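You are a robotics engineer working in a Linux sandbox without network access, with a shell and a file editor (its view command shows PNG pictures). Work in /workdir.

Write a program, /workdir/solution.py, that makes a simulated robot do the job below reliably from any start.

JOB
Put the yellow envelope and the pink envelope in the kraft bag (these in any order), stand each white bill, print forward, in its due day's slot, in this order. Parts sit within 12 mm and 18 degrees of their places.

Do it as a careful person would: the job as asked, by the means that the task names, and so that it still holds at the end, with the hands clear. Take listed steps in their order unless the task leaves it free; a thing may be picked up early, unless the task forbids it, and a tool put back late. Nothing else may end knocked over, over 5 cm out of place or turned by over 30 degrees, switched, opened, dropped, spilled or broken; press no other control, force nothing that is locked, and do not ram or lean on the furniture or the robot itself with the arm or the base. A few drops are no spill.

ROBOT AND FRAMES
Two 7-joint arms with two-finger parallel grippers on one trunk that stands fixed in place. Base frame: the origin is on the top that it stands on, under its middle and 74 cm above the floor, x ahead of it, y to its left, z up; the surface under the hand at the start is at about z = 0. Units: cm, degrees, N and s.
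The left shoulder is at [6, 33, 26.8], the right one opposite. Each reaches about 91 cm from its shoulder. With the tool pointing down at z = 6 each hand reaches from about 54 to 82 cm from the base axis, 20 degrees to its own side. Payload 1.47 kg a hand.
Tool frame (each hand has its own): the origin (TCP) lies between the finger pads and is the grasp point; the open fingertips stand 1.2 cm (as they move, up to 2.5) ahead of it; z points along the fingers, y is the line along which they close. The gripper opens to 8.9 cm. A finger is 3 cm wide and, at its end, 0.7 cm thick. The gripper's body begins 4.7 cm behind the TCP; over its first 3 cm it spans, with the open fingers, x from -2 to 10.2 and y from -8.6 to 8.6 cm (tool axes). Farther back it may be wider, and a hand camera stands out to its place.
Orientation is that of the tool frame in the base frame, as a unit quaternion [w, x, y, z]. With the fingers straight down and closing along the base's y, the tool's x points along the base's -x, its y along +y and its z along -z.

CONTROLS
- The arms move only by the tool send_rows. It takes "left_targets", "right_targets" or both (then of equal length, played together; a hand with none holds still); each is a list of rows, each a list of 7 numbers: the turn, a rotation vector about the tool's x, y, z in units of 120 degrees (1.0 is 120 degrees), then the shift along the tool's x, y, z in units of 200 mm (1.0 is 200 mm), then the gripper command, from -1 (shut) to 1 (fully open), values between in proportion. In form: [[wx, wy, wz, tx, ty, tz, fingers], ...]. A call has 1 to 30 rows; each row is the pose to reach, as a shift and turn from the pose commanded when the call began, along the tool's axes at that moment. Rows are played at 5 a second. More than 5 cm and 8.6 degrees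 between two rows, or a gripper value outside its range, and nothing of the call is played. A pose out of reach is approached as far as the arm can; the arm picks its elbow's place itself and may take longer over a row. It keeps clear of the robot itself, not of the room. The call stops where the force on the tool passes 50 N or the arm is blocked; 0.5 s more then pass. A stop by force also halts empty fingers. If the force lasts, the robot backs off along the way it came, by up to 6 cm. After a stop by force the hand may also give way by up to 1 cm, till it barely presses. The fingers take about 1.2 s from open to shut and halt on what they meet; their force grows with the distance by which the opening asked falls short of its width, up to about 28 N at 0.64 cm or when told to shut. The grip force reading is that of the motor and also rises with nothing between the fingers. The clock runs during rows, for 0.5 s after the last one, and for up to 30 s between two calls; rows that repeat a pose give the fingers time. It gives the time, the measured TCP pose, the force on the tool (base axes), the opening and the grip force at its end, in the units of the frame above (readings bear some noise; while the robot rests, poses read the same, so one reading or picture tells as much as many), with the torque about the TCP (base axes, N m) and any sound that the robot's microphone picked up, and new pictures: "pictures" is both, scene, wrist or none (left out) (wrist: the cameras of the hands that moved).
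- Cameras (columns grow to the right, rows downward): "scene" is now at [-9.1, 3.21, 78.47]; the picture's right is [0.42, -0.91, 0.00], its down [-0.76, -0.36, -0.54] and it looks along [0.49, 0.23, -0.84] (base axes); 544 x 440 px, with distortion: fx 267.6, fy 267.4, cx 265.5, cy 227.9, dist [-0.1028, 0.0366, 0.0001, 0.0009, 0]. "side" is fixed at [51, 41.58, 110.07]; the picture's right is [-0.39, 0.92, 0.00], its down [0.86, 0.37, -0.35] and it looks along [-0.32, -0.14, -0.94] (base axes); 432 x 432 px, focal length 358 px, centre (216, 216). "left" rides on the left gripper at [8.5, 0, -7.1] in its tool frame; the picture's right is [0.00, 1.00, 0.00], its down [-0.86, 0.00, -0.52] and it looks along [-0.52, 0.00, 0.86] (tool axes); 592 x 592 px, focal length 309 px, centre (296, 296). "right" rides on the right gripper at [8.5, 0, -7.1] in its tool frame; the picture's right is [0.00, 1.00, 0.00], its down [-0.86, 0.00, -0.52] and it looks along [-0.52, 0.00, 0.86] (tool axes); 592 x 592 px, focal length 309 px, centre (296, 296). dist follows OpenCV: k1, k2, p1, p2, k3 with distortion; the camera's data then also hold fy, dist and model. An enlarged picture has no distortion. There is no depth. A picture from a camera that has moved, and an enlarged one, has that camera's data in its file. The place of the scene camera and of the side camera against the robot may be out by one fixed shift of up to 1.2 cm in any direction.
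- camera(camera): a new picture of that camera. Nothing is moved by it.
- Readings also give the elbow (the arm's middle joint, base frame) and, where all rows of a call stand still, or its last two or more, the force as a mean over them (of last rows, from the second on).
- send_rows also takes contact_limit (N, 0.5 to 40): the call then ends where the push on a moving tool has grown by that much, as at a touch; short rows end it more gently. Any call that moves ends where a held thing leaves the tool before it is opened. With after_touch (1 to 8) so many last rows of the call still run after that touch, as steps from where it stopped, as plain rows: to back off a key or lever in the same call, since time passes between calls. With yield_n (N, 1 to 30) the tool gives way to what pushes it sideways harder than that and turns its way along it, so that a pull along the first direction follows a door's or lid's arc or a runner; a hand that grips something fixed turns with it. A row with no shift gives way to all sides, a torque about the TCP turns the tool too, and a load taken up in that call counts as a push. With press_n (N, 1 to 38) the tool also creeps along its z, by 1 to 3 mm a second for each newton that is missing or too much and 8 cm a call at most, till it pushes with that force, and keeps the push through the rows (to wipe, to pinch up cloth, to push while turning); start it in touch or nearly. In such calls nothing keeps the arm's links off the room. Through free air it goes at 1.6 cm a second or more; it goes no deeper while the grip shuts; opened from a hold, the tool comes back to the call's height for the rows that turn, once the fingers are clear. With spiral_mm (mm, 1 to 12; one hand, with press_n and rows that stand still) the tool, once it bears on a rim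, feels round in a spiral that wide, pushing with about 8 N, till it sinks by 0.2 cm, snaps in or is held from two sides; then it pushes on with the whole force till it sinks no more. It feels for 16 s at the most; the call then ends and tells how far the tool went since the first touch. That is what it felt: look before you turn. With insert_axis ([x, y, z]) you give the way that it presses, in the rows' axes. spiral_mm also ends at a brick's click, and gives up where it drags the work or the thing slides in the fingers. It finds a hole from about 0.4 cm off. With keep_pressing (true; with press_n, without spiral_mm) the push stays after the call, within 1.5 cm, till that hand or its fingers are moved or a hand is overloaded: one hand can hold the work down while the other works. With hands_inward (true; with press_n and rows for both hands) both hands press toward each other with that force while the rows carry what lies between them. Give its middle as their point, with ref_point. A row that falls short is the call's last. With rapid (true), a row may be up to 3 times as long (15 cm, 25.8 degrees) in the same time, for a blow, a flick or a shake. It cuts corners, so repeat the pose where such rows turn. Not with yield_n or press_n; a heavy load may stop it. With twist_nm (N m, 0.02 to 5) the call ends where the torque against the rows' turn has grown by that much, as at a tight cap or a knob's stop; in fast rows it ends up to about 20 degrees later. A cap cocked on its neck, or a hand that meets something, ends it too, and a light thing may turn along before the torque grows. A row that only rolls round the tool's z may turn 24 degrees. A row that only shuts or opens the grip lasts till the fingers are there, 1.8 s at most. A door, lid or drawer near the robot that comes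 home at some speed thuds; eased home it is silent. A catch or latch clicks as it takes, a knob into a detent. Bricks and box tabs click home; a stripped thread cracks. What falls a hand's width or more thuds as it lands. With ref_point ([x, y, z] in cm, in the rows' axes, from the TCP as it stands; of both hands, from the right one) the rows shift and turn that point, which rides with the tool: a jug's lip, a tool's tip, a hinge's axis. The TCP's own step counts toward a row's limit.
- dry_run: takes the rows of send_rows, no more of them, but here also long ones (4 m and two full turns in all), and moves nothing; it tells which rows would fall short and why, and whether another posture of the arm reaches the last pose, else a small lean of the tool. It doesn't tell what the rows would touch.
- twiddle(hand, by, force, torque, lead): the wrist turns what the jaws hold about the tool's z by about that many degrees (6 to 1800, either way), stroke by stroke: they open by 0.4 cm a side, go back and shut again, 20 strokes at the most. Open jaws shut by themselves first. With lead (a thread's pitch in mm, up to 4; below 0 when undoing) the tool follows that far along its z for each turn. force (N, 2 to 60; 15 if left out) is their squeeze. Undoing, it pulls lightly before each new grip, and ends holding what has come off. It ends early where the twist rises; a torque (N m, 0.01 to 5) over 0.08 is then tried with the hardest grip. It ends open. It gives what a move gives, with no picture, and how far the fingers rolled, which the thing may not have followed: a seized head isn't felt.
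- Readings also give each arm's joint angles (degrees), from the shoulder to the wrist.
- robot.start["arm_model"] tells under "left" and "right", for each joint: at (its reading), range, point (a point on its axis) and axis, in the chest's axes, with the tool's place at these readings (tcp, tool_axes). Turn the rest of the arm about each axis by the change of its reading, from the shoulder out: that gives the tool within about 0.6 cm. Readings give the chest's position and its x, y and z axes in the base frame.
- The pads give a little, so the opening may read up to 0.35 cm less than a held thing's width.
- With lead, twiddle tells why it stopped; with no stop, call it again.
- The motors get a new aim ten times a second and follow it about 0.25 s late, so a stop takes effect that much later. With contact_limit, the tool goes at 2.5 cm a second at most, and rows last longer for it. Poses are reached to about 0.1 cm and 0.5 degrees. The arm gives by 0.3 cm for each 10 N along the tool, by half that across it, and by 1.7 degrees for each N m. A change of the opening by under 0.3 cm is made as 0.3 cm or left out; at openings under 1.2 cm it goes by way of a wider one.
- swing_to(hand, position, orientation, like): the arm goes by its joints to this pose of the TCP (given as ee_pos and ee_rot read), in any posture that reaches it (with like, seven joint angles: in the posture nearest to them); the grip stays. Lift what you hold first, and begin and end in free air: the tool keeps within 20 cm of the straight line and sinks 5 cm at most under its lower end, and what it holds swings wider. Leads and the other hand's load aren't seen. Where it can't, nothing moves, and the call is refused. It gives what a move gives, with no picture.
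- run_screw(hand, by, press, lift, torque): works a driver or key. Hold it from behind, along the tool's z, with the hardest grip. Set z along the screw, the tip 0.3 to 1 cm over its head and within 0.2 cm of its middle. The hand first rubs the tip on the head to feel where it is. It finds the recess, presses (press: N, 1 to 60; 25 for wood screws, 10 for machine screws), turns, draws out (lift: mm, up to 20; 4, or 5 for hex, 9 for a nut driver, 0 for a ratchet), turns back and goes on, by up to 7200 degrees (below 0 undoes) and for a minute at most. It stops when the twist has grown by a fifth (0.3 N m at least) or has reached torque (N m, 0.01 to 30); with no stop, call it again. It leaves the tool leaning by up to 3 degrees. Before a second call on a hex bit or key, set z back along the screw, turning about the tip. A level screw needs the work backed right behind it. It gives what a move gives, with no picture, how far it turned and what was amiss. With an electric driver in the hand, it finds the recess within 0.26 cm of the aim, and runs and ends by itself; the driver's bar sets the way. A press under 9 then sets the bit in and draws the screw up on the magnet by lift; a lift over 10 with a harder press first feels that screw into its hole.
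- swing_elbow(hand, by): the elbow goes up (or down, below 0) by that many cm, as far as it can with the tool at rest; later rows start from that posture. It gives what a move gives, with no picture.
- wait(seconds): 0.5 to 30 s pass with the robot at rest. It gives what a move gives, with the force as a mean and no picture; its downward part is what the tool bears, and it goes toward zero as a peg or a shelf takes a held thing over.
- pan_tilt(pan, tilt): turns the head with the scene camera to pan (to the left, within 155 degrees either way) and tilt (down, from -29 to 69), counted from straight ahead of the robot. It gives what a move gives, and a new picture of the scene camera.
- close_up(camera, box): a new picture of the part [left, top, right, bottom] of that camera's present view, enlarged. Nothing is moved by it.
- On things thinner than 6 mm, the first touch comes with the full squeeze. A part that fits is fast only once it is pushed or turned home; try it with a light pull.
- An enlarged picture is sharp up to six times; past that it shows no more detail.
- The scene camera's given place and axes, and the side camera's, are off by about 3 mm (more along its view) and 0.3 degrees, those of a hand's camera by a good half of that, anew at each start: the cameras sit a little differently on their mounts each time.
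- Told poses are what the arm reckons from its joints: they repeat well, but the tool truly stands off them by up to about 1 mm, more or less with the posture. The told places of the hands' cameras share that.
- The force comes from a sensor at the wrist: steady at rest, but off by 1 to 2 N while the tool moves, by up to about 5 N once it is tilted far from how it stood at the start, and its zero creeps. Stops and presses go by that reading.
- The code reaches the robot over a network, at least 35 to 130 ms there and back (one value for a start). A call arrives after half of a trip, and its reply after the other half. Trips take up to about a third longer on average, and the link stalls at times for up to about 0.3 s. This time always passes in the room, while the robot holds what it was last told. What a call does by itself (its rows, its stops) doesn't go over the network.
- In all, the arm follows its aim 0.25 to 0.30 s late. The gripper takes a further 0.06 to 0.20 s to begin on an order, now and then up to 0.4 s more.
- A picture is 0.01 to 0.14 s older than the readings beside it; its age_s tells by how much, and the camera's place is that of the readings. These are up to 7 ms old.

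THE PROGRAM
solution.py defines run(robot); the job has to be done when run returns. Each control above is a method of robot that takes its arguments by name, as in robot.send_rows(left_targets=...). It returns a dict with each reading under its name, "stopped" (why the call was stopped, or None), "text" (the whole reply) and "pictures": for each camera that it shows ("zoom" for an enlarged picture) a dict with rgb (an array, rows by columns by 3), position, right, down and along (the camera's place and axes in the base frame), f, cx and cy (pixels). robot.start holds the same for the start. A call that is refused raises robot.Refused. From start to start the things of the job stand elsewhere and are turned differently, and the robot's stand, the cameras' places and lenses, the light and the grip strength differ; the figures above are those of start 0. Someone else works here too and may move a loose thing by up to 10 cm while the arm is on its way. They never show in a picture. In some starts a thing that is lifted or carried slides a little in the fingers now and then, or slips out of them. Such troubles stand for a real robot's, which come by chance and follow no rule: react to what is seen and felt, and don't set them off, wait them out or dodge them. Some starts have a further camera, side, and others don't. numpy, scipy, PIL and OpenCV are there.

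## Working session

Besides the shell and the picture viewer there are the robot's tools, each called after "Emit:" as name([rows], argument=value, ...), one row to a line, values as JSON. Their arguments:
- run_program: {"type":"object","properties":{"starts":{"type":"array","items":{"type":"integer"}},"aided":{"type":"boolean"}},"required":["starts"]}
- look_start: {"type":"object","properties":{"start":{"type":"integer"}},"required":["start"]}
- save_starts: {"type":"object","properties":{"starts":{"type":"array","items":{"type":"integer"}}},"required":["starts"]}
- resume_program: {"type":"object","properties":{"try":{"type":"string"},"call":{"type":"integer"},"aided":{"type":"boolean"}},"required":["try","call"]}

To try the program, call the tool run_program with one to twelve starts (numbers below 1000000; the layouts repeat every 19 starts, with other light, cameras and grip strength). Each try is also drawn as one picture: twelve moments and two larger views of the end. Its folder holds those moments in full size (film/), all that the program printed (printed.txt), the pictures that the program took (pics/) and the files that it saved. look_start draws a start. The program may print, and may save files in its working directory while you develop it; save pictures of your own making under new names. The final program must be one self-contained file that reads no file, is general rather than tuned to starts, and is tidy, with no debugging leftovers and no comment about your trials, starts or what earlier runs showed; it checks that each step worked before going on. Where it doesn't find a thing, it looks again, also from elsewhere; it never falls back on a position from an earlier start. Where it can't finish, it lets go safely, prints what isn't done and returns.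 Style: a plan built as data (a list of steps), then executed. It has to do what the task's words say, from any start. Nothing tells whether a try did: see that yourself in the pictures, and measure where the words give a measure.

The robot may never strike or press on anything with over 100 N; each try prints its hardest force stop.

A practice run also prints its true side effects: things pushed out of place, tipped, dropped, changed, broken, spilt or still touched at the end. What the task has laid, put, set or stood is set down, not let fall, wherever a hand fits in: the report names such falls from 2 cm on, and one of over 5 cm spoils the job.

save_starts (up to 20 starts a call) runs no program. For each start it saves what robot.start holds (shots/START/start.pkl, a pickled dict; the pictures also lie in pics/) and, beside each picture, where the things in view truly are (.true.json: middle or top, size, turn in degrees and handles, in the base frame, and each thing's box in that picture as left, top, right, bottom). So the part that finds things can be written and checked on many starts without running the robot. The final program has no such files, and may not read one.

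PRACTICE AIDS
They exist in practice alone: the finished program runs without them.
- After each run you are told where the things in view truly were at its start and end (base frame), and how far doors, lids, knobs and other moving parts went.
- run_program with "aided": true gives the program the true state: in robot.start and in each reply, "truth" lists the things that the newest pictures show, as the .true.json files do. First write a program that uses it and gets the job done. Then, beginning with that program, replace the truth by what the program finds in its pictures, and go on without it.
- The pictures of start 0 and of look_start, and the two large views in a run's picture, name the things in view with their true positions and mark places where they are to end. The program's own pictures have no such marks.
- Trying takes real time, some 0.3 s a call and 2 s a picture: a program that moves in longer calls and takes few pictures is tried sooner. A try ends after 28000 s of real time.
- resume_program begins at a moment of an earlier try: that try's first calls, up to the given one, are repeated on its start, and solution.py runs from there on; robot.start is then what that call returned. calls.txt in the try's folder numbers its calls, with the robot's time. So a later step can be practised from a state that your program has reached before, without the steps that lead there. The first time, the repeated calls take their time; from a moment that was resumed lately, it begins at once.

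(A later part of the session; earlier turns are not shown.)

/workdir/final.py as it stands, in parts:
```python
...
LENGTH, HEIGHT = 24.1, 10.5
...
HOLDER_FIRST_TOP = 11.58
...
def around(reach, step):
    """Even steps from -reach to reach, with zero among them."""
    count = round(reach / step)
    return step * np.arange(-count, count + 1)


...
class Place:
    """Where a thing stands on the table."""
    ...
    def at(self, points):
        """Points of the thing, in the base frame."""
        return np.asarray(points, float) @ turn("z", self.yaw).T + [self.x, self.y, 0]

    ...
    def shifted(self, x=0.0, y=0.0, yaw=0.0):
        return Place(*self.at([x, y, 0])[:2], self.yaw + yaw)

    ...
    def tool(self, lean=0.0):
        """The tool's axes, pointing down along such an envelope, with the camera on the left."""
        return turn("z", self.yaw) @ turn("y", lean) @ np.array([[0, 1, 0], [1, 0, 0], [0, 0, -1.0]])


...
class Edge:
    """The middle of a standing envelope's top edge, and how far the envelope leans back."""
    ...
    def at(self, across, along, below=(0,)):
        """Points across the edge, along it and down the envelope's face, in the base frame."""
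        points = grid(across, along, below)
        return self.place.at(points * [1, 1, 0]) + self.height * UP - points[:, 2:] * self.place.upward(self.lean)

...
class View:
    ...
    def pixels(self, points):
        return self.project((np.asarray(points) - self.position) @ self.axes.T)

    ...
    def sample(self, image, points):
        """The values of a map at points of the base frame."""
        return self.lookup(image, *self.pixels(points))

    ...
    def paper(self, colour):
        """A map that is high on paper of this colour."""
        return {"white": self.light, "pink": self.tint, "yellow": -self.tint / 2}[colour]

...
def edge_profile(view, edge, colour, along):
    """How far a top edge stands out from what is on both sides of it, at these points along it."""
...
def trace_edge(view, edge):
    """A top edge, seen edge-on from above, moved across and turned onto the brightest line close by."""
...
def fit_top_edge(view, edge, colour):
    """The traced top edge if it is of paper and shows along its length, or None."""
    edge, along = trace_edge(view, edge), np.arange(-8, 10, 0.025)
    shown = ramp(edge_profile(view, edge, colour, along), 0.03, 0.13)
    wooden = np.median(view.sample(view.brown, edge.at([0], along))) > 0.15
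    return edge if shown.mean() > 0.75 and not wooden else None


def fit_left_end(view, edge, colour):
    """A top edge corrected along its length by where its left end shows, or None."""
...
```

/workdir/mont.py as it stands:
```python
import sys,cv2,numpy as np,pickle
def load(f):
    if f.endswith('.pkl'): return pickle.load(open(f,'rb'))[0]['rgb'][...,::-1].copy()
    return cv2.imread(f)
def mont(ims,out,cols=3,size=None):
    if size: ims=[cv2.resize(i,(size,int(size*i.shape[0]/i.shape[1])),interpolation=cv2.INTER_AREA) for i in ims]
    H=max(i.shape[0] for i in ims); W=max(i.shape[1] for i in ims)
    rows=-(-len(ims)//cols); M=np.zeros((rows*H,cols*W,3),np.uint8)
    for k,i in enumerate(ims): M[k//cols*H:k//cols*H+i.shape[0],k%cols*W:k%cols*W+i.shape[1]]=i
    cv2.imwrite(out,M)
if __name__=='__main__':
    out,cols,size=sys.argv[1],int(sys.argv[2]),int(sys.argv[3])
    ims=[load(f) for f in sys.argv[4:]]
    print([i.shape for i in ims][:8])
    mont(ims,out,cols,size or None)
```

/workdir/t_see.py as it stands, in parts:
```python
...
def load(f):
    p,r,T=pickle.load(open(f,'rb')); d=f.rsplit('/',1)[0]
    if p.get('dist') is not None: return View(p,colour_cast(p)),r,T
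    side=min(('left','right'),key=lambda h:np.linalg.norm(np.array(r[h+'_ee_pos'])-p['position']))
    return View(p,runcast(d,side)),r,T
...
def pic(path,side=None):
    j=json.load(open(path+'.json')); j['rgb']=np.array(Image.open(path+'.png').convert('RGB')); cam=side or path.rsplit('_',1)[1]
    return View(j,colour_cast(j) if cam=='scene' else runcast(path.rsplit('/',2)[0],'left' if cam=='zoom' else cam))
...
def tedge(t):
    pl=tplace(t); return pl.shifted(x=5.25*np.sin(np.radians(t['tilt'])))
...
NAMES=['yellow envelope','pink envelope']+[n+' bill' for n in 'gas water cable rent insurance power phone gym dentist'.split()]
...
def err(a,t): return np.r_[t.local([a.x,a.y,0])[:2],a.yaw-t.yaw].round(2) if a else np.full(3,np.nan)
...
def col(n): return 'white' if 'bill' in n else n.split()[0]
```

Emit:
run_program(starts=[2000,2001,2002,2003,2004,2005,2006,2007,2008,2009])

```text
start 2000: the program ran to its end; ended at 361 s after 242 calls; force stops 0; side effects: none; picture: runs/028_start2000/film.png
truly, at the start (base frame, cm): yellow envelope middle [17.1, 33.3, 6.4], turned -92.0 degrees; kraft bag middle [32.8, -32.5, 6.4]; pink envelope middle [19.3, 33.0, 6.8], turned -92.0 degrees; rent bill middle [28.1, 33.3, 8.4], turned -92.0 degrees; phone bill middle [34.7, 32.8, 9.6], turned -92.0 degrees; water bill middle [23.7, 32.9, 7.6], turned -92.0 degrees; dentist bill middle [39.1, 32.8, 10.4], turned -92.0 degrees; power bill middle [32.5, 32.9, 9.2], turned -92.0 degrees; gym bill middle [36.9, 32.2, 10.0], turned -92.0 degrees; gas bill middle [21.6, 33.5, 7.2], turned -92.0 degrees; insurance bill middle [30.3, 32.5, 8.8], turned -92.0 degrees; cable bill middle [25.9, 32.9, 8.0], turned -92.0 degrees; top panel middle [32.7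, -61.5, 6.6], turned -90.0 degrees; short upright middle [18.9, -55.2, 3.6], turned -90.0 degrees; letter holder middle [27.5, 32.9, 4.9], turned -92.0 degrees; back panel middle [28.1, -61.5, 3.6], turned -90.0 degrees
truly, at the end (base frame, cm): yellow envelope middle [32.3, -32.5, 0.1], turned -94.0 degrees; kraft bag middle [33.6, -32.7, 6.4]; pink envelope middle [34.5, -32.6, 0.3], turned -90.0 degrees; rent bill middle [16.9, -0.2, 6.4], turned -90.0 degrees; phone bill middle [19.2, -0.1, 6.9], turned -90.0 degrees; water bill middle [21.6, 0.0, 7.4], turned -90.0 degrees; dentist bill middle [24.0, 0.1, 7.9], turned -90.0 degrees; power bill middle [26.4, -0.1, 8.4], turned -90.0 degrees; gym bill middle [28.7, 0.0, 8.9], turned -90.0 degrees; gas bill middle [31.2, 0.0, 9.4], turned -90.0 degrees; insurance bill middle [33.5, 0.0, 9.9], turned -90.0 degrees; cable bill middle [36.1, 0.0, 10.4], turned -90.0 degrees; bill organizer middle [25.8, 0.0, 5.0], turned -90.0 degrees; letter holder middle [27.7, 32.9, 4.9], turned -92.0 degrees
The mail is sorted.

start 2001: the program ran to its end; ended at 376 s after 245 calls; force stops 0; side effects: none; picture: runs/028_start2001/film.png
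truly, at the start (base frame, cm): yellow envelope middle [26.1, 27.9, 6.4], turned -70.0 degrees; kraft bag middle [32.8, -37.5, 6.4]; pink envelope middle [28.3, 28.3, 6.8], turned -70.0 degrees; rent bill middle [36.4, 31.8, 8.4], turned -70.0 degrees; phone bill middle [42.6, 33.9, 9.6], turned -70.0 degrees; water bill middle [32.4, 29.9, 7.6], turned -70.0 degrees; dentist bill middle [46.7, 35.5, 10.4], turned -70.0 degrees; power bill middle [40.6, 33.1, 9.2], turned -70.0 degrees; gym bill middle [44.9, 34.1, 10.0], turned -70.0 degrees; gas bill middle [30.1, 29.7, 7.2], turned -70.0 degrees; insurance bill middle [38.7, 31.9, 8.8], turned -70.0 degrees; cable bill middle [34.4, 30.7, 8.0], turned -70.0 degrees; bill organizer middle [25.8, -5.0, 5.0], turned -90.0 degrees; letter holder middle [35.9, 31.3, 4.9], turned -70.0 degrees
truly, at the end (base frame, cm): yellow envelope middle [30.2, -37.2, 0.1], turned -89.0 degrees; kraft bag middle [32.4, -37.4, 6.4]; pink envelope middle [34.6, -37.4, 0.2], turned -89.0 degrees; rent bill middle [16.8, -5.1, 6.4], turned -90.0 degrees; phone bill middle [19.2, -5.0, 6.9], turned -90.0 degrees; water bill middle [21.6, -5.1, 7.4], turned -90.0 degrees; dentist bill middle [24.0, -5.0, 7.9], turned -90.0 degrees; power bill middle [26.4, -5.1, 8.4], turned -90.0 degrees; gym bill middle [28.9, -5.1, 8.9], turned -90.0 degrees; gas bill middle [30.7, 28.4, 7.2], turned -71.0 degrees; insurance bill middle [38.7, 32.1, 8.8], turned -71.0 degrees; cable bill middle [34.5, 30.8, 8.0], turned -71.0 degrees; letter holder middle [35.9, 31.3, 4.9], turned -71.0 degrees
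Trying to stand the bill due on day 20 in its slot: the bill due on day 20 doesn't go into its slot
Trying to stand the bill due on day 20 in its slot: the bill due on day 20 doesn't go into its slot
Trying to stand the bill due on day 20 in its slot: the bill due on day 20 doesn't go into its slot
Not done: stand the bill due on day 20 in its slot; stand the bill due on day 23 in its slot; stand the bill due on day 28 in its slot; check the bills

start 2002: the program ran to its end; ended at 377 s after 239 calls; force stops 0; side effects: none; picture: runs/028_start2002/film.png
truly, at the start (base frame, cm): yellow envelope middle [36.9, 34.9, 6.4], turned -86.0 degrees; kraft bag middle [42.8, -27.5, 6.4]; pink envelope middle [39.1, 34.8, 6.8], turned -86.0 degrees; rent bill middle [47.8, 36.0, 8.4], turned -86.0 degrees; phone bill middle [54.4, 36.3, 9.6], turned -86.0 degrees; water bill middle [43.5, 35.2, 7.6], turned -86.0 degrees; dentist bill middle [58.8, 36.8, 10.4], turned -86.0 degrees; power bill middle [52.2, 36.2, 9.2], turned -86.0 degrees; gym bill middle [56.6, 36.0, 10.0], turned -86.0 degrees; gas bill middle [41.2, 35.6, 7.2], turned -86.0 degrees; insurance bill middle [50.1, 35.5, 8.8], turned -86.0 degrees; cable bill middle [45.7, 35.5, 8.0], turned -86.0 degrees; bill organizer middle [35.8, 5.0, 5.0], turned -90.0 degrees; letter holder middle [47.2, 35.7, 4.9], turned -86.0 degrees
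truly, at the end (base frame, cm): yellow envelope middle [40.1, -27.5, 0.1], turned -89.0 degrees; kraft bag middle [42.4, -27.5, 6.4]; pink envelope middle [44.6, -27.3, 0.3], turned -89.0 degrees; rent bill middle [26.9, 5.1, 6.4], turned -90.0 degrees; phone bill middle [29.2, 5.0, 6.9], turned -90.0 degrees; water bill middle [31.6, 4.9, 7.4], turned -90.0 degrees; dentist bill middle [34.0, 5.0, 7.9], turned -90.0 degrees; power bill middle [36.4, 5.0, 8.4], turned -90.0 degrees; gym bill middle [38.8, 5.1, 8.9], turned -90.0 degrees; gas bill middle [41.2, 5.0, 9.4], turned -90.0 degrees; insurance bill middle [43.7, 5.0, 9.9], turned -90.0 degrees; cable bill middle [46.0, 5.0, 10.4], turned -90.0 degrees; bill organizer middle [35.8, 5.0, 5.0], turned -90.0 degrees; letter holder middle [47.4, 35.7, 4.9], turned -86.0 degrees; short upright middle [28.9, -50.2, 3.6], turned -90.0 degrees
The mail is sorted.

start 2003: the program ran to its end; ended at 351 s after 240 calls; force stops 0; side effects: none; picture: runs/028_start2003/film.png
truly, at the start (base frame, cm): yellow envelope middle [17.5, 33.0, 6.4], turned -82.0 degrees; kraft bag middle [32.8, -32.5, 6.4]; pink envelope middle [19.7, 33.1, 6.8], turned -82.0 degrees; rent bill middle [28.4, 35.0, 8.4], turned -82.0 degrees; phone bill middle [34.9, 35.8, 9.6], turned -82.0 degrees; water bill middle [24.1, 33.8, 7.6], turned -82.0 degrees; dentist bill middle [39.2, 36.6, 10.4], turned -82.0 degrees; power bill middle [32.7, 35.4, 9.2], turned -82.0 degrees; gym bill middle [37.2, 35.6, 10.0], turned -82.0 degrees; gas bill middle [21.8, 34.1, 7.2], turned -82.0 degrees; insurance bill middle [30.6, 34.6, 8.8], turned -82.0 degrees; cable bill middle [26.2, 34.2, 8.0], turned -82.0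 degrees; bill organizer middle [25.8, 0.0, 5.0], turned -90.0 degrees; letter holder middle [27.8, 34.5, 4.9], turned -82.0 degrees
truly, at the end (base frame, cm): yellow envelope middle [29.9, -32.4, 0.1], turned -96.0 degrees; kraft bag middle [32.5, -32.5, 6.4]; pink envelope middle [34.7, -31.9, 0.3], turned -89.0 degrees; rent bill middle [16.8, 0.0, 6.4], turned -90.0 degrees; phone bill middle [19.3, -0.1, 6.9], turned -90.0 degrees; water bill middle [21.7, -0.1, 7.4], turned -90.0 degrees; dentist bill middle [24.0, 0.0, 7.9], turned -90.0 degrees; power bill middle [26.5, 0.0, 8.4], turned -90.0 degrees; gym bill middle [28.9, 0.1, 8.9], turned -90.0 degrees; gas bill middle [31.2, 0.0, 9.4], turned -90.0 degrees; insurance bill middle [33.7, 0.0, 9.9], turned -90.0 degrees; cable bill middle [36.1, 0.2, 10.4], turned -90.0 degrees; bill organizer middle [25.8, 0.0, 5.0], turned -90.0 degrees; letter holder middle [27.8, 34.6, 4.9], turned -82.0 degrees
The mail is sorted.

start 2004: the program ran to its end; ended at 360 s after 238 calls; force stops 0; side effects: none; picture: runs/028_start2004/film.png
truly, at the start (base frame, cm): yellow envelope middle [20.7, 33.8, 6.4], turned -83.0 degrees; kraft bag middle [37.8, -32.5, 6.4]; pink envelope middle [22.9, 33.7, 6.8], turned -83.0 degrees; rent bill middle [31.6, 35.4, 8.4], turned -83.0 degrees; phone bill middle [38.1, 36.0, 9.6], turned -83.0 degrees; water bill middle [27.2, 34.3, 7.6], turned -83.0 degrees; dentist bill middle [42.5, 36.6, 10.4], turned -83.0 degrees; power bill middle [35.9, 35.7, 9.2], turned -83.0 degrees; gym bill middle [40.4, 35.7, 10.0], turned -83.0 degrees; gas bill middle [25.0, 34.6, 7.2], turned -83.0 degrees; insurance bill middle [33.8, 35.0, 8.8],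 turned -83.0 degrees; cable bill middle [29.4, 34.7, 8.0], turned -83.0 degrees; bill organizer middle [30.8, 0.0, 5.0], turned -90.0 degrees; letter holder middle [30.9, 35.0, 4.9], turned -83.0 degrees
truly, at the end (base frame, cm): yellow envelope middle [35.3, -32.3, 0.1], turned -89.0 degrees; kraft bag middle [37.5, -32.5, 6.4]; pink envelope middle [39.7, -32.2, 0.3], turned -89.0 degrees; rent bill middle [21.8, 0.0, 6.4], turned -90.0 degrees; phone bill middle [24.3, 0.0, 6.9], turned -90.0 degrees; water bill middle [26.6, 0.0, 7.4], turned -90.0 degrees; dentist bill middle [29.1, 0.1, 7.9], turned -90.0 degrees; power bill middle [31.5, 0.0, 8.4], turned -90.0 degrees; gym bill middle [33.8, 0.3, 8.9], turned -90.0 degrees; gas bill middle [36.2, 0.0, 9.4], turned -90.0 degrees; insurance bill middle [38.6, 0.1, 9.9], turned -90.0 degrees; cable bill middle [41.1, 0.0, 10.4], turned -90.0 degrees; bill organizer middle [30.8, 0.0, 5.0], turned -90.0 degrees; letter holder middle [31.2, 35.0, 4.9], turned -83.0 degrees
The mail is sorted.

start 2005: the program ran to its end; ended at 370 s after 242 calls; force stops 0; side effects: none; picture: runs/028_start2005/film.png
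truly, at the start (base frame, cm): yellow envelope middle [21.2, 32.4, 6.4], turned -104.0 degrees; kraft bag middle [42.8, -37.5, 6.4]; pink envelope middle [23.2, 31.6, 6.8], turned -104.0 degrees; rent bill middle [31.9, 30.0, 8.4], turned -104.0 degrees; phone bill middle [38.3, 28.2, 9.6], turned -104.0 degrees; water bill middle [27.5, 30.6, 7.6], turned -104.0 degrees; dentist bill middle [42.6, 27.2, 10.4], turned -104.0 degrees; power bill middle [36.1, 28.7, 9.2], turned -104.0 degrees; gym bill middle [40.3, 27.1, 10.0], turned -104.0 degrees; gas bill middle [25.5, 31.7, 7.2], turned -104.0 degrees; insurance bill middle [33.9, 28.8, 8.8], turned -104.0 degrees; cable bill middle [29.7, 30.2, 8.0], turned -104.0 degrees; bill organizer middle [35.8, -5.0, 5.0], turned -90.0 degrees; letter holder middle [31.2, 29.8, 4.9], turned -104.0 degrees
truly, at the end (base frame, cm): yellow envelope middle [41.9, -38.7, 0.1], turned -89.0 degrees; kraft bag middle [43.8, -37.6, 6.4]; pink envelope middle [44.8, -37.1, 0.3], turned -89.0 degrees; rent bill middle [26.8, -4.9, 6.4], turned -90.0 degrees; phone bill middle [29.3, -5.0, 6.9], turned -90.0 degrees; water bill middle [31.6, -5.1, 7.4], turned -90.0 degrees; dentist bill middle [34.0, -4.9, 7.9], turned -90.0 degrees; power bill middle [36.4, -5.1, 8.4], turned -90.0 degrees; gym bill middle [38.9, -5.0, 8.9], turned -90.0 degrees; gas bill middle [41.2, -5.1, 9.4], turned -90.0 degrees; insurance bill middle [43.6, -4.9, 9.9], turned -90.0 degrees; cable bill middle [46.0, -4.8, 10.4], turned -90.0 degrees; bill organizer middle [35.8, -5.0, 5.0], turned -90.0 degrees; letter holder middle [31.4, 29.8, 4.9], turned -105.0 degrees; short upright middle [28.9, -60.2, 3.6], turned -90.0 degrees
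The mail is sorted.

start 2006: the program ran to its end; ended at 316 s after 201 calls; force stops 0; side effects: none; picture: runs/028_start2006/film.png
truly, at the start (base frame, cm): yellow envelope middle [15.5, 59.6, 6.4], turned -96.0 degrees; kraft bag middle [42.8, -7.5, 6.4]; pink envelope middle [17.7, 59.1, 6.8], turned -96.0 degrees; rent bill middle [26.5, 58.8, 8.4], turned -96.0 degrees; phone bill middle [33.0, 58.0, 9.6], turned -96.0 degrees; water bill middle [22.1, 58.8, 7.6], turned -96.0 degrees; dentist bill middle [37.4, 57.7, 10.4], turned -96.0 degrees; power bill middle [30.8, 58.2, 9.2], turned -96.0 degrees; gym bill middle [35.2, 57.3, 10.0], turned -96.0 degrees; gas bill middle [19.9, 59.6, 7.2], turned -96.0 degrees; insurance bill middle [28.6, 57.9, 8.8], turned -96.0 degrees; cable bill middle [24.3, 58.7, 8.0], turned -96.0 degrees; bill organizer middle [35.8, 25.0, 5.0], turned -90.0 degrees
truly, at the end (base frame, cm): yellow envelope middle [40.4, -7.2, 0.1], turned -90.0 degrees; kraft bag middle [42.6, -7.5, 6.4]; pink envelope middle [44.8, -7.0, 0.3], turned -90.0 degrees; rent bill middle [26.8, 25.0, 6.4], turned -90.0 degrees; phone bill middle [29.2, 25.1, 6.9], turned -90.0 degrees; water bill middle [31.6, 25.0, 7.4], turned -90.0 degrees; dentist bill middle [34.0, 25.0, 7.9], turned -90.0 degrees; power bill middle [36.4, 25.0, 8.4], turned -90.0 degrees; gym bill middle [38.8, 25.1, 8.9], turned -90.0 degrees; gas bill middle [41.2, 25.0, 9.4], turned -90.0 degrees; insurance bill middle [43.6, 24.9, 9.9], turned -90.0 degrees; cable bill middle [46.0, 24.9, 10.4], turned -90.0 degrees; bill organizer middle [35.8, 25.0, 5.0], turned -90.0 degrees; top panel middle [42.7, -36.5, 6.6], turned -90.0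 degrees; short upright middle [28.9, -30.2, 3.6], turned -90.0 degrees; back panel middle [38.1, -36.5, 3.6], turned -90.0 degrees
The mail is sorted.

start 2007: the program ran to its end; ended at 371 s after 239 calls; force stops 0; side effects: none; picture: runs/028_start2007/film.png
truly, at the start (base frame, cm): yellow envelope middle [16.2, 48.7, 6.4], turned -92.0 degrees; kraft bag middle [42.8, -17.5, 6.4]; pink envelope middle [18.4, 48.3, 6.8], turned -92.0 degrees; rent bill middle [27.2, 48.7, 8.4], turned -92.0 degrees; phone bill middle [33.8, 48.3, 9.6], turned -92.0 degrees; water bill middle [22.8, 48.3, 7.6], turned -92.0 degrees; dentist bill middle [38.2, 48.3, 10.4], turned -92.0 degrees; power bill middle [31.6, 48.4, 9.2], turned -92.0 degrees; gym bill middle [36.0, 47.7, 10.0], turned -92.0 degrees; gas bill middle [20.6, 48.9, 7.2], turned -92.0 degrees; insurance bill middle [29.4, 47.9, 8.8], turned -92.0 degrees; cable bill middle [25.0, 48.3, 8.0], turned -92.0 degrees; bill organizer middle [35.8, 15.0, 5.0], turned -90.0 degrees; letter holder middle [26.5, 48.4, 4.9], turned -92.0 degrees
truly, at the end (base frame, cm): yellow envelope middle [40.8, -17.4, 0.1], turned -89.0 degrees; kraft bag middle [43.0, -17.5, 6.4]; pink envelope middle [45.2, -17.0, 0.3], turned -89.0 degrees; rent bill middle [26.8, 15.0, 6.4], turned -90.0 degrees; phone bill middle [29.2, 15.0, 6.9], turned -90.0 degrees; water bill middle [31.7, 14.9, 7.4], turned -90.0 degrees; dentist bill middle [34.0, 14.9, 7.9], turned -90.0 degrees; power bill middle [36.4, 15.1, 8.4], turned -90.0 degrees; gym bill middle [38.8, 15.1, 8.9], turned -90.0 degrees; gas bill middle [41.2, 15.0, 9.4], turned -90.0 degrees; insurance bill middle [43.6, 15.0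, 9.9], turned -90.0 degrees; cable bill middle [46.0, 15.0, 10.4], turned -90.0 degrees; bill organizer middle [35.8, 15.0, 5.0], turned -90.0 degrees; short upright middle [28.9, -40.2, 3.6], turned -90.0 degrees; top panel middle [42.7, -46.5, 6.6], turned -90.0 degrees; letter holder middle [26.7, 48.4, 4.9], turned -92.0 degrees
The mail is sorted.

start 2008: the program ran to its end; ended at 369 s after 238 calls; force stops 0; side effects: none; picture: runs/028_start2008/film.png
truly, at the start (base frame, cm): yellow envelope middle [32.7, 31.7, 6.4], turned -98.0 degrees; kraft bag middle [37.8, -37.5, 6.4]; pink envelope middle [34.9, 31.2, 6.8], turned -98.0 degrees; rent bill middle [43.7, 30.5, 8.4], turned -98.0 degrees; phone bill middle [50.2, 29.4, 9.6], turned -98.0 degrees; water bill middle [39.2, 30.6, 7.6], turned -98.0 degrees; dentist bill middle [54.6, 29.0, 10.4], turned -98.0 degrees; power bill middle [48.0, 29.7, 9.2], turned -98.0 degrees; gym bill middle [52.3, 28.6, 10.0], turned -98.0 degrees; gas bill middle [37.1, 31.5, 7.2], turned -98.0 degrees; insurance bill middle [45.8, 29.6, 8.8], turned -98.0 degrees; cable bill middle [41.4, 30.4, 8.0], turned -98.0 degrees; letter holder middle [43.0, 30.3, 4.9], turned -98.0 degrees; bill organizer middle [30.8, -5.0, 5.0], turned -90.0 degrees
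truly, at the end (base frame, cm): yellow envelope middle [36.3, -37.6, 0.1], turned -91.0 degrees; kraft bag middle [38.5, -37.8, 6.4]; pink envelope middle [39.4, -37.3, 0.3], turned -91.0 degrees; rent bill middle [21.8, -5.1, 6.4], turned -90.0 degrees; phone bill middle [24.3, -4.9, 6.9], turned -90.0 degrees; water bill middle [26.7, -5.0, 7.4], turned -90.0 degrees; dentist bill middle [29.0, -5.1, 7.9], turned -90.0 degrees; power bill middle [31.5, -5.0, 8.4], turned -90.0 degrees; gym bill middle [33.9, -5.0, 8.9], turned -90.0 degrees; gas bill middle [36.2, -5.1, 9.4], turned -90.0 degrees; insurance bill middle [38.7, -5.0, 9.9], turned -90.0 degrees; cable bill middle [41.1, -5.1, 10.4], turned -90.0 degrees; bill organizer middle [30.8, -5.0, 5.0], turned -90.0 degrees; letter holder middle [43.0, 30.3, 4.9], turned -98.0 degrees
The mail is sorted.

start 2009: the program ran to its end; ended at 357 s after 239 calls; force stops 0; side effects: none; picture: runs/028_start2009/film.png
truly, at the start (base frame, cm): yellow envelope middle [36.9, 39.1, 6.4], turned -83.0 degrees; kraft bag middle [42.8, -27.5, 6.4]; pink envelope middle [39.1, 39.1, 6.8], turned -83.0 degrees; rent bill middle [47.8, 40.8, 8.4], turned -83.0 degrees; phone bill middle [54.4, 41.5, 9.6], turned -83.0 degrees; water bill middle [43.5, 39.7, 7.6], turned -83.0 degrees; dentist bill middle [58.7, 42.2, 10.4], turned -83.0 degrees; power bill middle [52.2, 41.2, 9.2], turned -83.0 degrees; gym bill middle [56.6, 41.2, 10.0], turned -83.0 degrees; gas bill middle [41.3, 40.0, 7.2], turned -83.0 degrees; insurance bill middle [50.1, 40.4, 8.8], turned -83.0 degrees; cable bill middle [45.7, 40.1, 8.0], turned -83.0 degrees; bill organizer middle [35.8, 5.0, 5.0], turned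 -90.0 degrees; letter holder middle [47.2, 40.4, 4.9], turned -83.0 degrees
truly, at the end (base frame, cm): yellow envelope middle [40.1, -27.4, 0.2], turned -90.0 degrees; kraft bag middle [42.3, -27.4, 6.4]; pink envelope middle [44.4, -27.2, 0.3], turned -90.0 degrees; rent bill middle [26.8, 4.9, 6.4], turned -90.0 degrees; phone bill middle [29.2, 5.0, 6.9], turned -90.0 degrees; water bill middle [31.7, 5.1, 7.4], turned -90.0 degrees; dentist bill middle [34.0, 5.0, 7.9], turned -90.0 degrees; power bill middle [36.5, 5.0, 8.4], turned -90.0 degrees; gym bill middle [38.9, 5.1, 8.9], turned -90.0 degrees; gas bill middle [41.3, 5.1, 9.4], turned -90.0 degrees; insurance bill middle [43.6, 5.1, 9.9], turned -90.0 degrees; cable bill middle [46.0, 5.0, 10.4], turned -90.0 degrees; bill organizer middle [35.8, 5.0, 5.0], turned -90.0 degrees; letter holder middle [47.4, 40.4, 4.9], turned -82.0 degrees; short upright middle [28.9, -50.2, 3.6], turned -90.0 degrees
The mail is sorted.
```

```bash
cd /workdir; ls runs/028_start2001/pics | grep png | tail -12 | tr '\n' ' '; cat > t23.py <<'E'
from t_see import *
d='runs/028_start2001/pics/'
fs=sorted(glob.glob(d+'*_left.png'))[-9:]
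for f in fs: print(f[-12:],pic(f[:-4]).position)
E
python3 t23.py
```

```text
197_left.png 205_left.png 207_left.png 209_left.png 215_left.png 222_left.png 224_left.png 226_left.png 229_left.png 234_left.png 249_left.png 264_left.png 209_left.png [44.95 43.49 27.52]
215_left.png [25.8   7.39 38.21]
222_left.png [32.67  4.99 34.62]
224_left.png [31.38 40.6  34.83]
226_left.png [32.46 39.79 38.66]
229_left.png [29.89 39.94 24.7 ]
234_left.png [25.64  7.44 38.06]
249_left.png [25.78  7.45 38.06]
264_left.png [25.83  7.51 37.97]
```

```bash
cd /workdir; d=runs/028_start2001/pics; python3 mont.py my/m.png 3 592 $d/224_left.png $d/226_left.png $d/229_left.png $d/234_left.png $d/249_left.png $d/264_left.png
```

```text
[(592, 592, 3), (592, 592, 3), (592, 592, 3), (592, 592, 3), (592, 592, 3), (592, 592, 3)]
```

View /workdir/my/m.png

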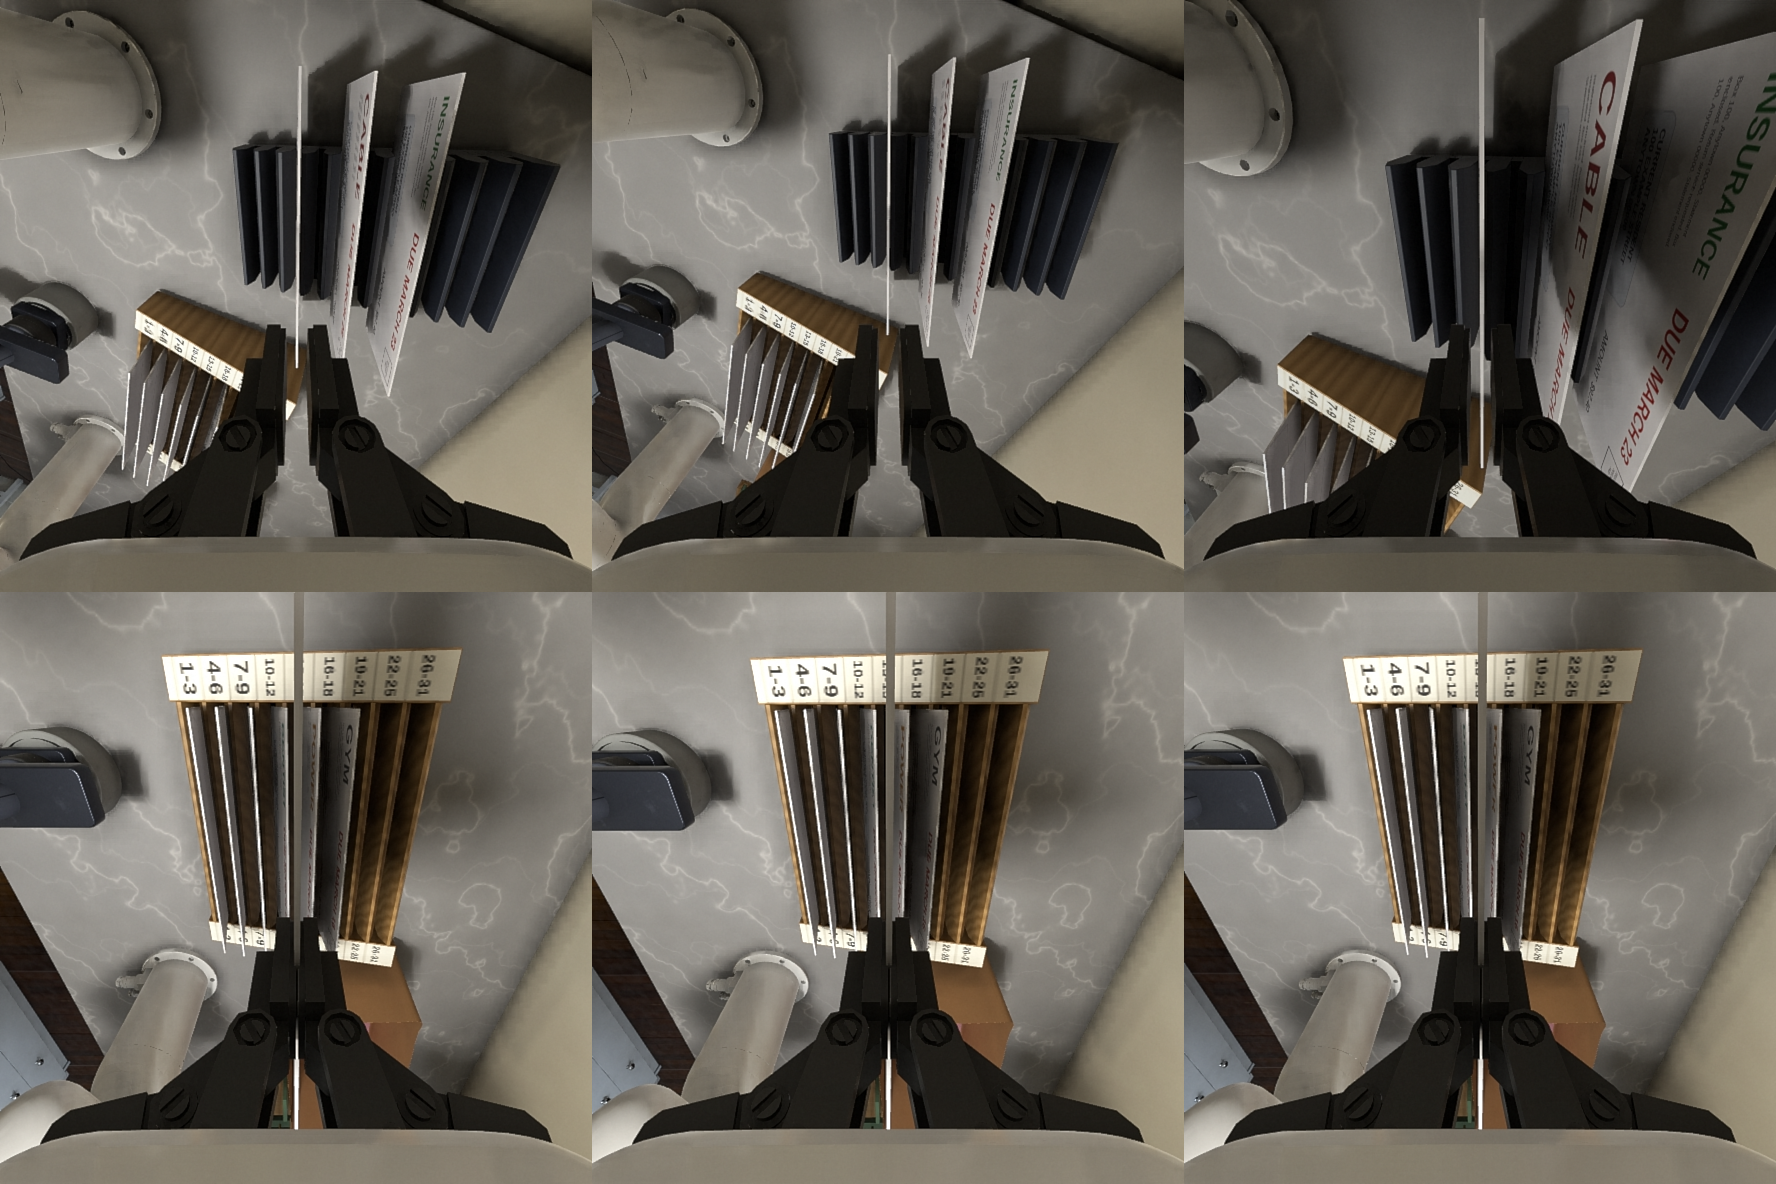

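```bash
cd /workdir; cat > t24.py <<'E'
from t_see import *
d='runs/028_start2001/pics/'
true=Place(30.1,29.7,20).shifted(x=5.25*np.sin(np.radians(10)))
ims=[]
for n in ('224','226','229'):
    v=pic(d+n+'_left'); e=Edge(true,HOLDER_FIRST_TOP+.8,10); e=trace_edge(v,e)
    r=fit_left_end(v,e,'white'); print(n,err(e.place,true),err(r and r.place,true))
    along=LENGTH/2+around(2.4,.2); print(edge_profile(v,e,'white',LENGTH/2+around(2.4,.025))[::8])
    c,rr=[int(x[0]) for x in v.pixels(e.at([0],[LENGTH/2]))]
    a=np.pad(v.picture['rgb'],((60,60),(60,60),(0,0)))[rr+60-50:rr+60+50,c+60-40:c+60+40]; ims.append(cv2.resize(a,None,fx=7,fy=7,interpolation=cv2.INTER_NEAREST))
Image.fromarray(np.hstack(ims)).save('my/m.png')
E
python3 t24.py
```

```text
224 [ 0.18  0.   -0.8 ] [nan nan nan]
[ 0.45  0.44  0.43  0.42  0.43  0.43  0.43  0.4   0.36  0.32  0.3   0.29  0.05 -0.01  0.05  0.1   0.11  0.11  0.13  0.11  0.03 -0.1  -0.09 -0.1  -0.11]
226 [ 0.15 -0.   -0.8 ] [ 0.17  1.27 -0.8 ]
[ 0.48  0.47  0.47  0.46  0.46  0.45  0.43  0.43  0.37  0.35  0.31  0.31  0.01  0.02  0.1   0.12  0.12  0.12  0.08 -0.02 -0.13 -0.06 -0.07 -0.1  -0.12]
229 [ 0.16  0.   -0.7 ] [nan nan nan]
[0.43 0.42 0.41 0.42 0.42 0.42 0.41 0.34 0.3  0.31 0.39 0.42 0.21 0.12 0.1  0.09 0.09 0.09 0.09 0.09 0.09 0.09 0.09 0.09 0.1 ]
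```

View /workdir/my/m.png

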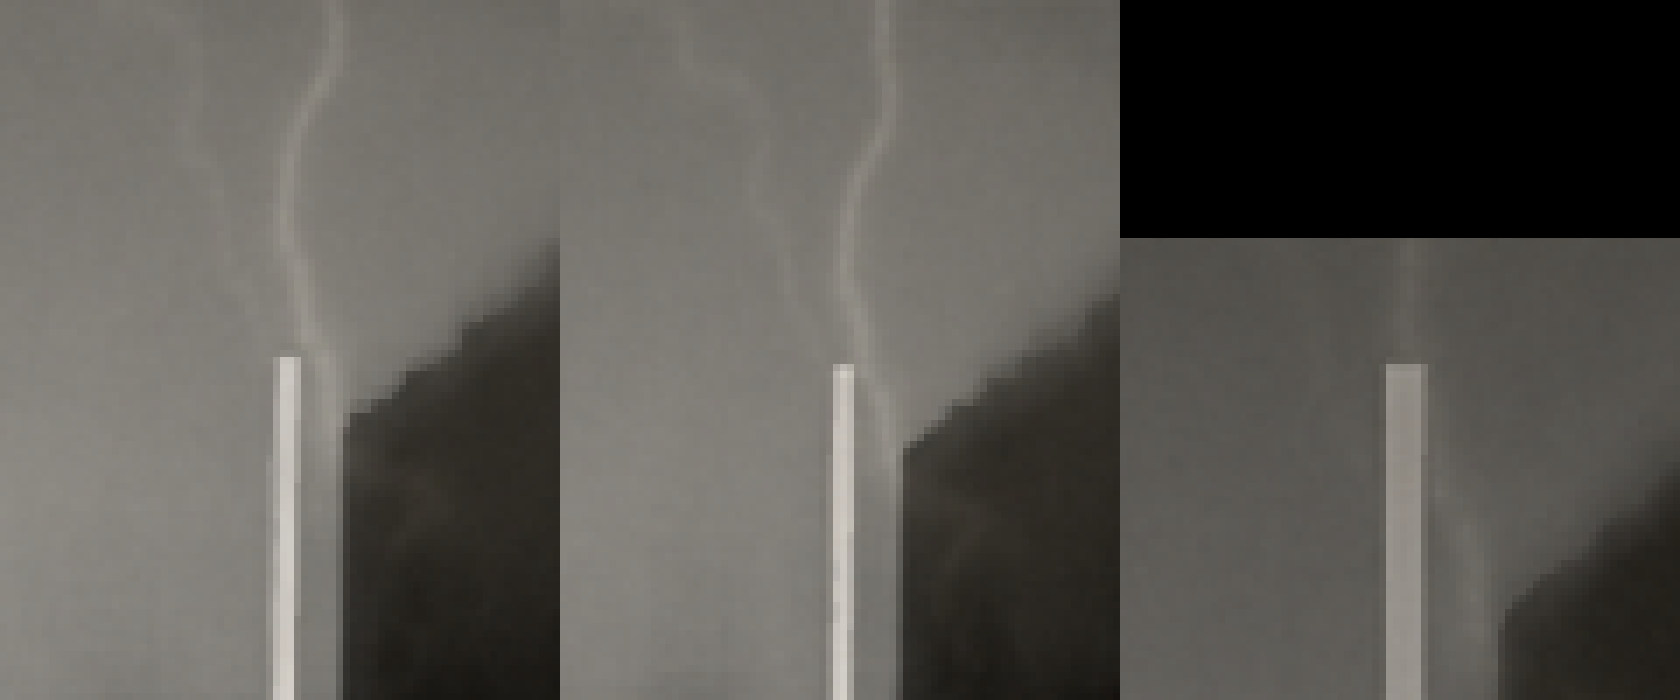

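```bash
cd /workdir; cat > mkends.py <<'E'
from t_see import *
import os
TR={}
for s in sorted(int(x) for x in os.listdir('shots')):
    for f in glob.glob(f'shots/{s}/pics/*.true.json'):
        t=json.load(open(f)); t=t['things'] if isinstance(t,dict) else t
        for x in t:
            if x['name'] in NAMES: TR.setdefault(s%19,{}).setdefault(x['name'],x)
D=[]
for d in sorted(glob.glob('runs/01[34]_*')+glob.glob('runs/02[0678]_*')+glob.glob('runs/02[9]_*')+glob.glob('runs/03*')):
    L=int(d.split('start')[1])%19; T=TR[L]; edges=[Edge(tedge(T[n]),HOLDER_FIRST_TOP+.4*k,10) for k,n in enumerate(NAMES)]
    for f in sorted(glob.glob(d+'/pics/*_left.json'))[1:]:
        j=json.load(open(f)); p=np.array(j['position'])
        for k,e in enumerate(edges):
            A=e.place.tool(10); loc=(p-e.at([0],[0])[0])@A
            if abs(loc[1])<.75 and 7<loc[0]<11.5 and abs(np.dot(j['along'],A[:,1]))<.04:
                v=pic(f[:-5]); t=fit_top_edge(v,e,col(NAMES[k]))
                if t is None: print('no edge',f,k); continue
                along=LENGTH/2+around(3,.025); c=col(NAMES[k])
                P=np.array([[v.sample(im,t.at([x],along)) for x in around(.5,.05)] for im in (v.light,v.paper(c))])
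                r=fit_left_end(v,t,c)
                D.append(dict(f=f[:-5],k=k,near=-loc[2]<16,edge=t,P=P,old=err(r and r.place,e.place)[1],c=c))
pickle.dump([{**x,'edge':(x['edge'].place.x,x['edge'].place.y,x['edge'].place.yaw,x['edge'].height)} for x in D],open('my/ends.pkl','wb'))
for near in (0,1):
    o=np.array([x['old'] for x in D if x['near']==near]); print(near,len(o),np.isnan(o).sum(),np.nanstd(o),np.sort(abs(o[~np.isnan(o)]))[-8:])
E
python3 mkends.py
```

```text
0 378 1 0.23383983537175246 [0.47 0.47 0.47 0.48 0.5  0.5  0.5  1.27]
1 297 296 0.0 [1.37]
```

```bash
cd /workdir && ls && md5sum solution.py final.py && wc -l src/* && cat src/a_head.py
```

```text
base.py
dev.py
dev_fault.py
dev_log.py
exp.py
exp_tail.py
exp_tail2.py
exp_tail3.py
exp_tail4.py
final.py
kin.py
mkends.py
mont.py
my
old
pics
proto.py
runs
shots
solution.py
src
start0
summ.py
t1.py
t10.py
t11.py
t12.py
t13.py
t14.py
t15.py
t16.py
t17.py
t18.py
t19.py
t2.py
t20.py
t21.py
t22.py
t23.py
t24.py
t3.py
t4.py
t4b.py
t5.py
t6.py
t7.py
t8.py
t9.py
t_see.py
9f4bf23ee947456eb9fb81506ba98256  solution.py
9f4bf23ee947456eb9fb81506ba98256  final.py
  136 src/a_head.py
  347 src/b_see.py
  464 src/c_act.py
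  947 total
"""Sort the mail: the yellow and the pink envelope into the kraft bag, then each bill into its due day's slot.

Lengths are in cm and angles in degrees, in the robot's base frame. The letter holder, the organizer
and the bag each have a Place, whose x points away from the robot, across the envelopes, and whose y
points to the left, along them.
"""
from dataclasses import dataclass, replace
from functools import cached_property

import cv2
import numpy as np
from scipy.ndimage import gaussian_filter1d
from scipy.spatial.transform import Rotation

UP = np.array([0.0, 0.0, 1.0])

# An envelope, standing on its long edge.
LENGTH, HEIGHT = 24.1, 10.5

# The letter holder: its stepped compartments, in which the envelopes lean back.
COMPARTMENTS = 11
HOLDER_PITCH, HOLDER_STEP, HOLDER_LEAN = 2.2, 0.4, 10.0
HOLDER_FIRST_TOP = 11.58

# The organizer: its slots, front to back, and the white label strips on its two sloping rails.
LAST_DAY_OF_SLOT = (3, 6, 9, 12, 15, 18, 21, 25, 31)
SLOT_X = -9.65 + 2.4 * np.arange(len(LAST_DAY_OF_SLOT))
SLOT_FLOOR = 1.2 + 0.5 * np.arange(len(LAST_DAY_OF_SLOT))
STRIP_X, STRIP_Y = (-11.63, 11.63), (12.46, 15.62)
STRIP_Z, STRIP_SLOPE = 7.7, 0.5 / 2.4

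# The top edge of an envelope that leans back is so far behind its slot's middle and above its floor.
# Whatever its lean, the envelope crosses the slot's middle at about the height of PIVOT.
TOP_BEHIND, TOP_ABOVE, PIVOT = 1.4, 10.36, 1.2

# The bag: half its width and length, and the height of its rim.
BAG_X, BAG_Y, BAG_RIM = 7.5, 14.0, 16.0

# The bold type in which the due days are printed.
DIGIT_HEIGHT, INK_STEP = 1.0, 0.025
DIGIT_ART = """
...#####... ....####... ...#####... ...#####... .....####.. ..########. ....####... .#########. ...#####... ...#####...
..#######.. ...#####... ..#######.. ..#######.. .....####.. ..########. ..#######.. .#########. ..#######.. ..#######..
.###...###. .#######... .###...###. .###...###. ....#####.. ..##....... ..##...###. .......###. .###...###. .###...###.
.###...###. .##..###... .###...###. .##....###. ...###.##.. .###....... .###....... ......###.. .###...###. .###...###.
.###...###. .....###... .......###. .......###. ...##..##.. .###....... .###....... ......##... .###...###. .###...###.
.###...###. .....###... .......###. ......###.. ..##...##.. .#######... .#######... .....###... ..##...##.. .###...###.
.###...###. .....###... ......###.. ....####... .###...##.. .########.. .########.. .....##.... ...#####... .###...###.
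.###...###. .....###... .....###... ....#####.. .##....##.. .###...###. .###...###. ....###.... ..#######.. ..########.
.###...###. .....###... ....###.... .......###. ##.....##.. .......###. .###...###. ....###.... .###...###. ...#######.
.###...###. .....###... ...###..... .......###. ########### .......###. .###...###. ....###.... .###...###. .......###.
.###...###. .....###... ..###...... .##....###. ########### .##....###. .###...###. ...###..... .###...###. .......###.
.###...###. .....###... .###....... .###...###. ......###.. .###...###. .###...###. ...###..... .###...###. .###...##..
..#######.. .########## .#########. ..########. ......###.. ..#######.. ..#######.. ...###..... ..#######.. ..#######..
...#####... .########## .#########. ...#####... ......###.. ...#####... ...#####... ...###..... ...#####... ...####....
"""
DIGITS = [np.float32([[mark == "#" for mark in row] for row in DIGIT_ART.split()[digit::10]]) for digit in range(10)]


# ---------------------------------------------------------------- geometry

def turn(axis, degrees):
    return Rotation.from_euler(axis, degrees, degrees=True).as_matrix()


def grid(xs, ys, zs):
    """All combinations of the coordinates, as rows."""
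    return np.stack(np.meshgrid(xs, ys, zs, indexing="ij"), -1).reshape(-1, 3).astype(float)


def around(reach, step):
    """Even steps from -reach to reach, with zero among them."""
    count = round(reach / step)
    return step * np.arange(-count, count + 1)


@dataclass(frozen=True)
class Place:
    """Where a thing stands on the table."""
    x: float
    y: float
    yaw: float = 0.0

    def at(self, points):
        """Points of the thing, in the base frame."""
        return np.asarray(points, float) @ turn("z", self.yaw).T + [self.x, self.y, 0]

    def local(self, points):
        return (np.asarray(points, float) - [self.x, self.y, 0]) @ turn("z", self.yaw)

    def shifted(self, x=0.0, y=0.0, yaw=0.0):
        return Place(*self.at([x, y, 0])[:2], self.yaw + yaw)

    def gap(self, other):
        """How far the ends of an envelope travel from this place to the other."""
        return np.hypot(self.x - other.x, self.y - other.y) + np.radians(abs(self.yaw - other.yaw)) * LENGTH / 2

    def upward(self, lean):
        """The way up an envelope that stands here and leans back."""
        return turn("z", self.yaw) @ turn("y", lean) @ UP

    def tool(self, lean=0.0):
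        """The tool's axes, pointing down along such an envelope, with the camera on the left."""
        return turn("z", self.yaw) @ turn("y", lean) @ np.array([[0, 1, 0], [1, 0, 0], [0, 0, -1.0]])


@dataclass(frozen=True)
class Edge:
    """The middle of a standing envelope's top edge, and how far the envelope leans back."""
    place: Place
    height: float
    lean: float

    def at(self, across, along, below=(0,)):
        """Points across the edge, along it and down the envelope's face, in the base frame."""
        points = grid(across, along, below)
        return self.place.at(points * [1, 1, 0]) + self.height * UP - points[:, 2:] * self.place.upward(self.lean)

    def grasp(self, above, along=0.0):
        """The pose of a tool in the envelope's plane, so far above the edge."""
        return self.at([0], [along], [-above])[0], self.place.tool(self.lean)


def holder_edge(holder, compartment):
    place = holder.shifted(x=HOLDER_PITCH * (compartment - COMPARTMENTS // 2))
    return Edge(place, HOLDER_FIRST_TOP + HOLDER_STEP * compartment, HOLDER_LEAN)


def lean_in_slot(behind):
    return np.degrees(np.arctan2(behind, TOP_ABOVE - PIVOT))


def slot_edge(organizer, slot, behind=TOP_BEHIND):
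    return Edge(organizer.shifted(x=SLOT_X[slot] + behind), SLOT_FLOOR[slot] + TOP_ABOVE, lean_in_slot(behind))
```

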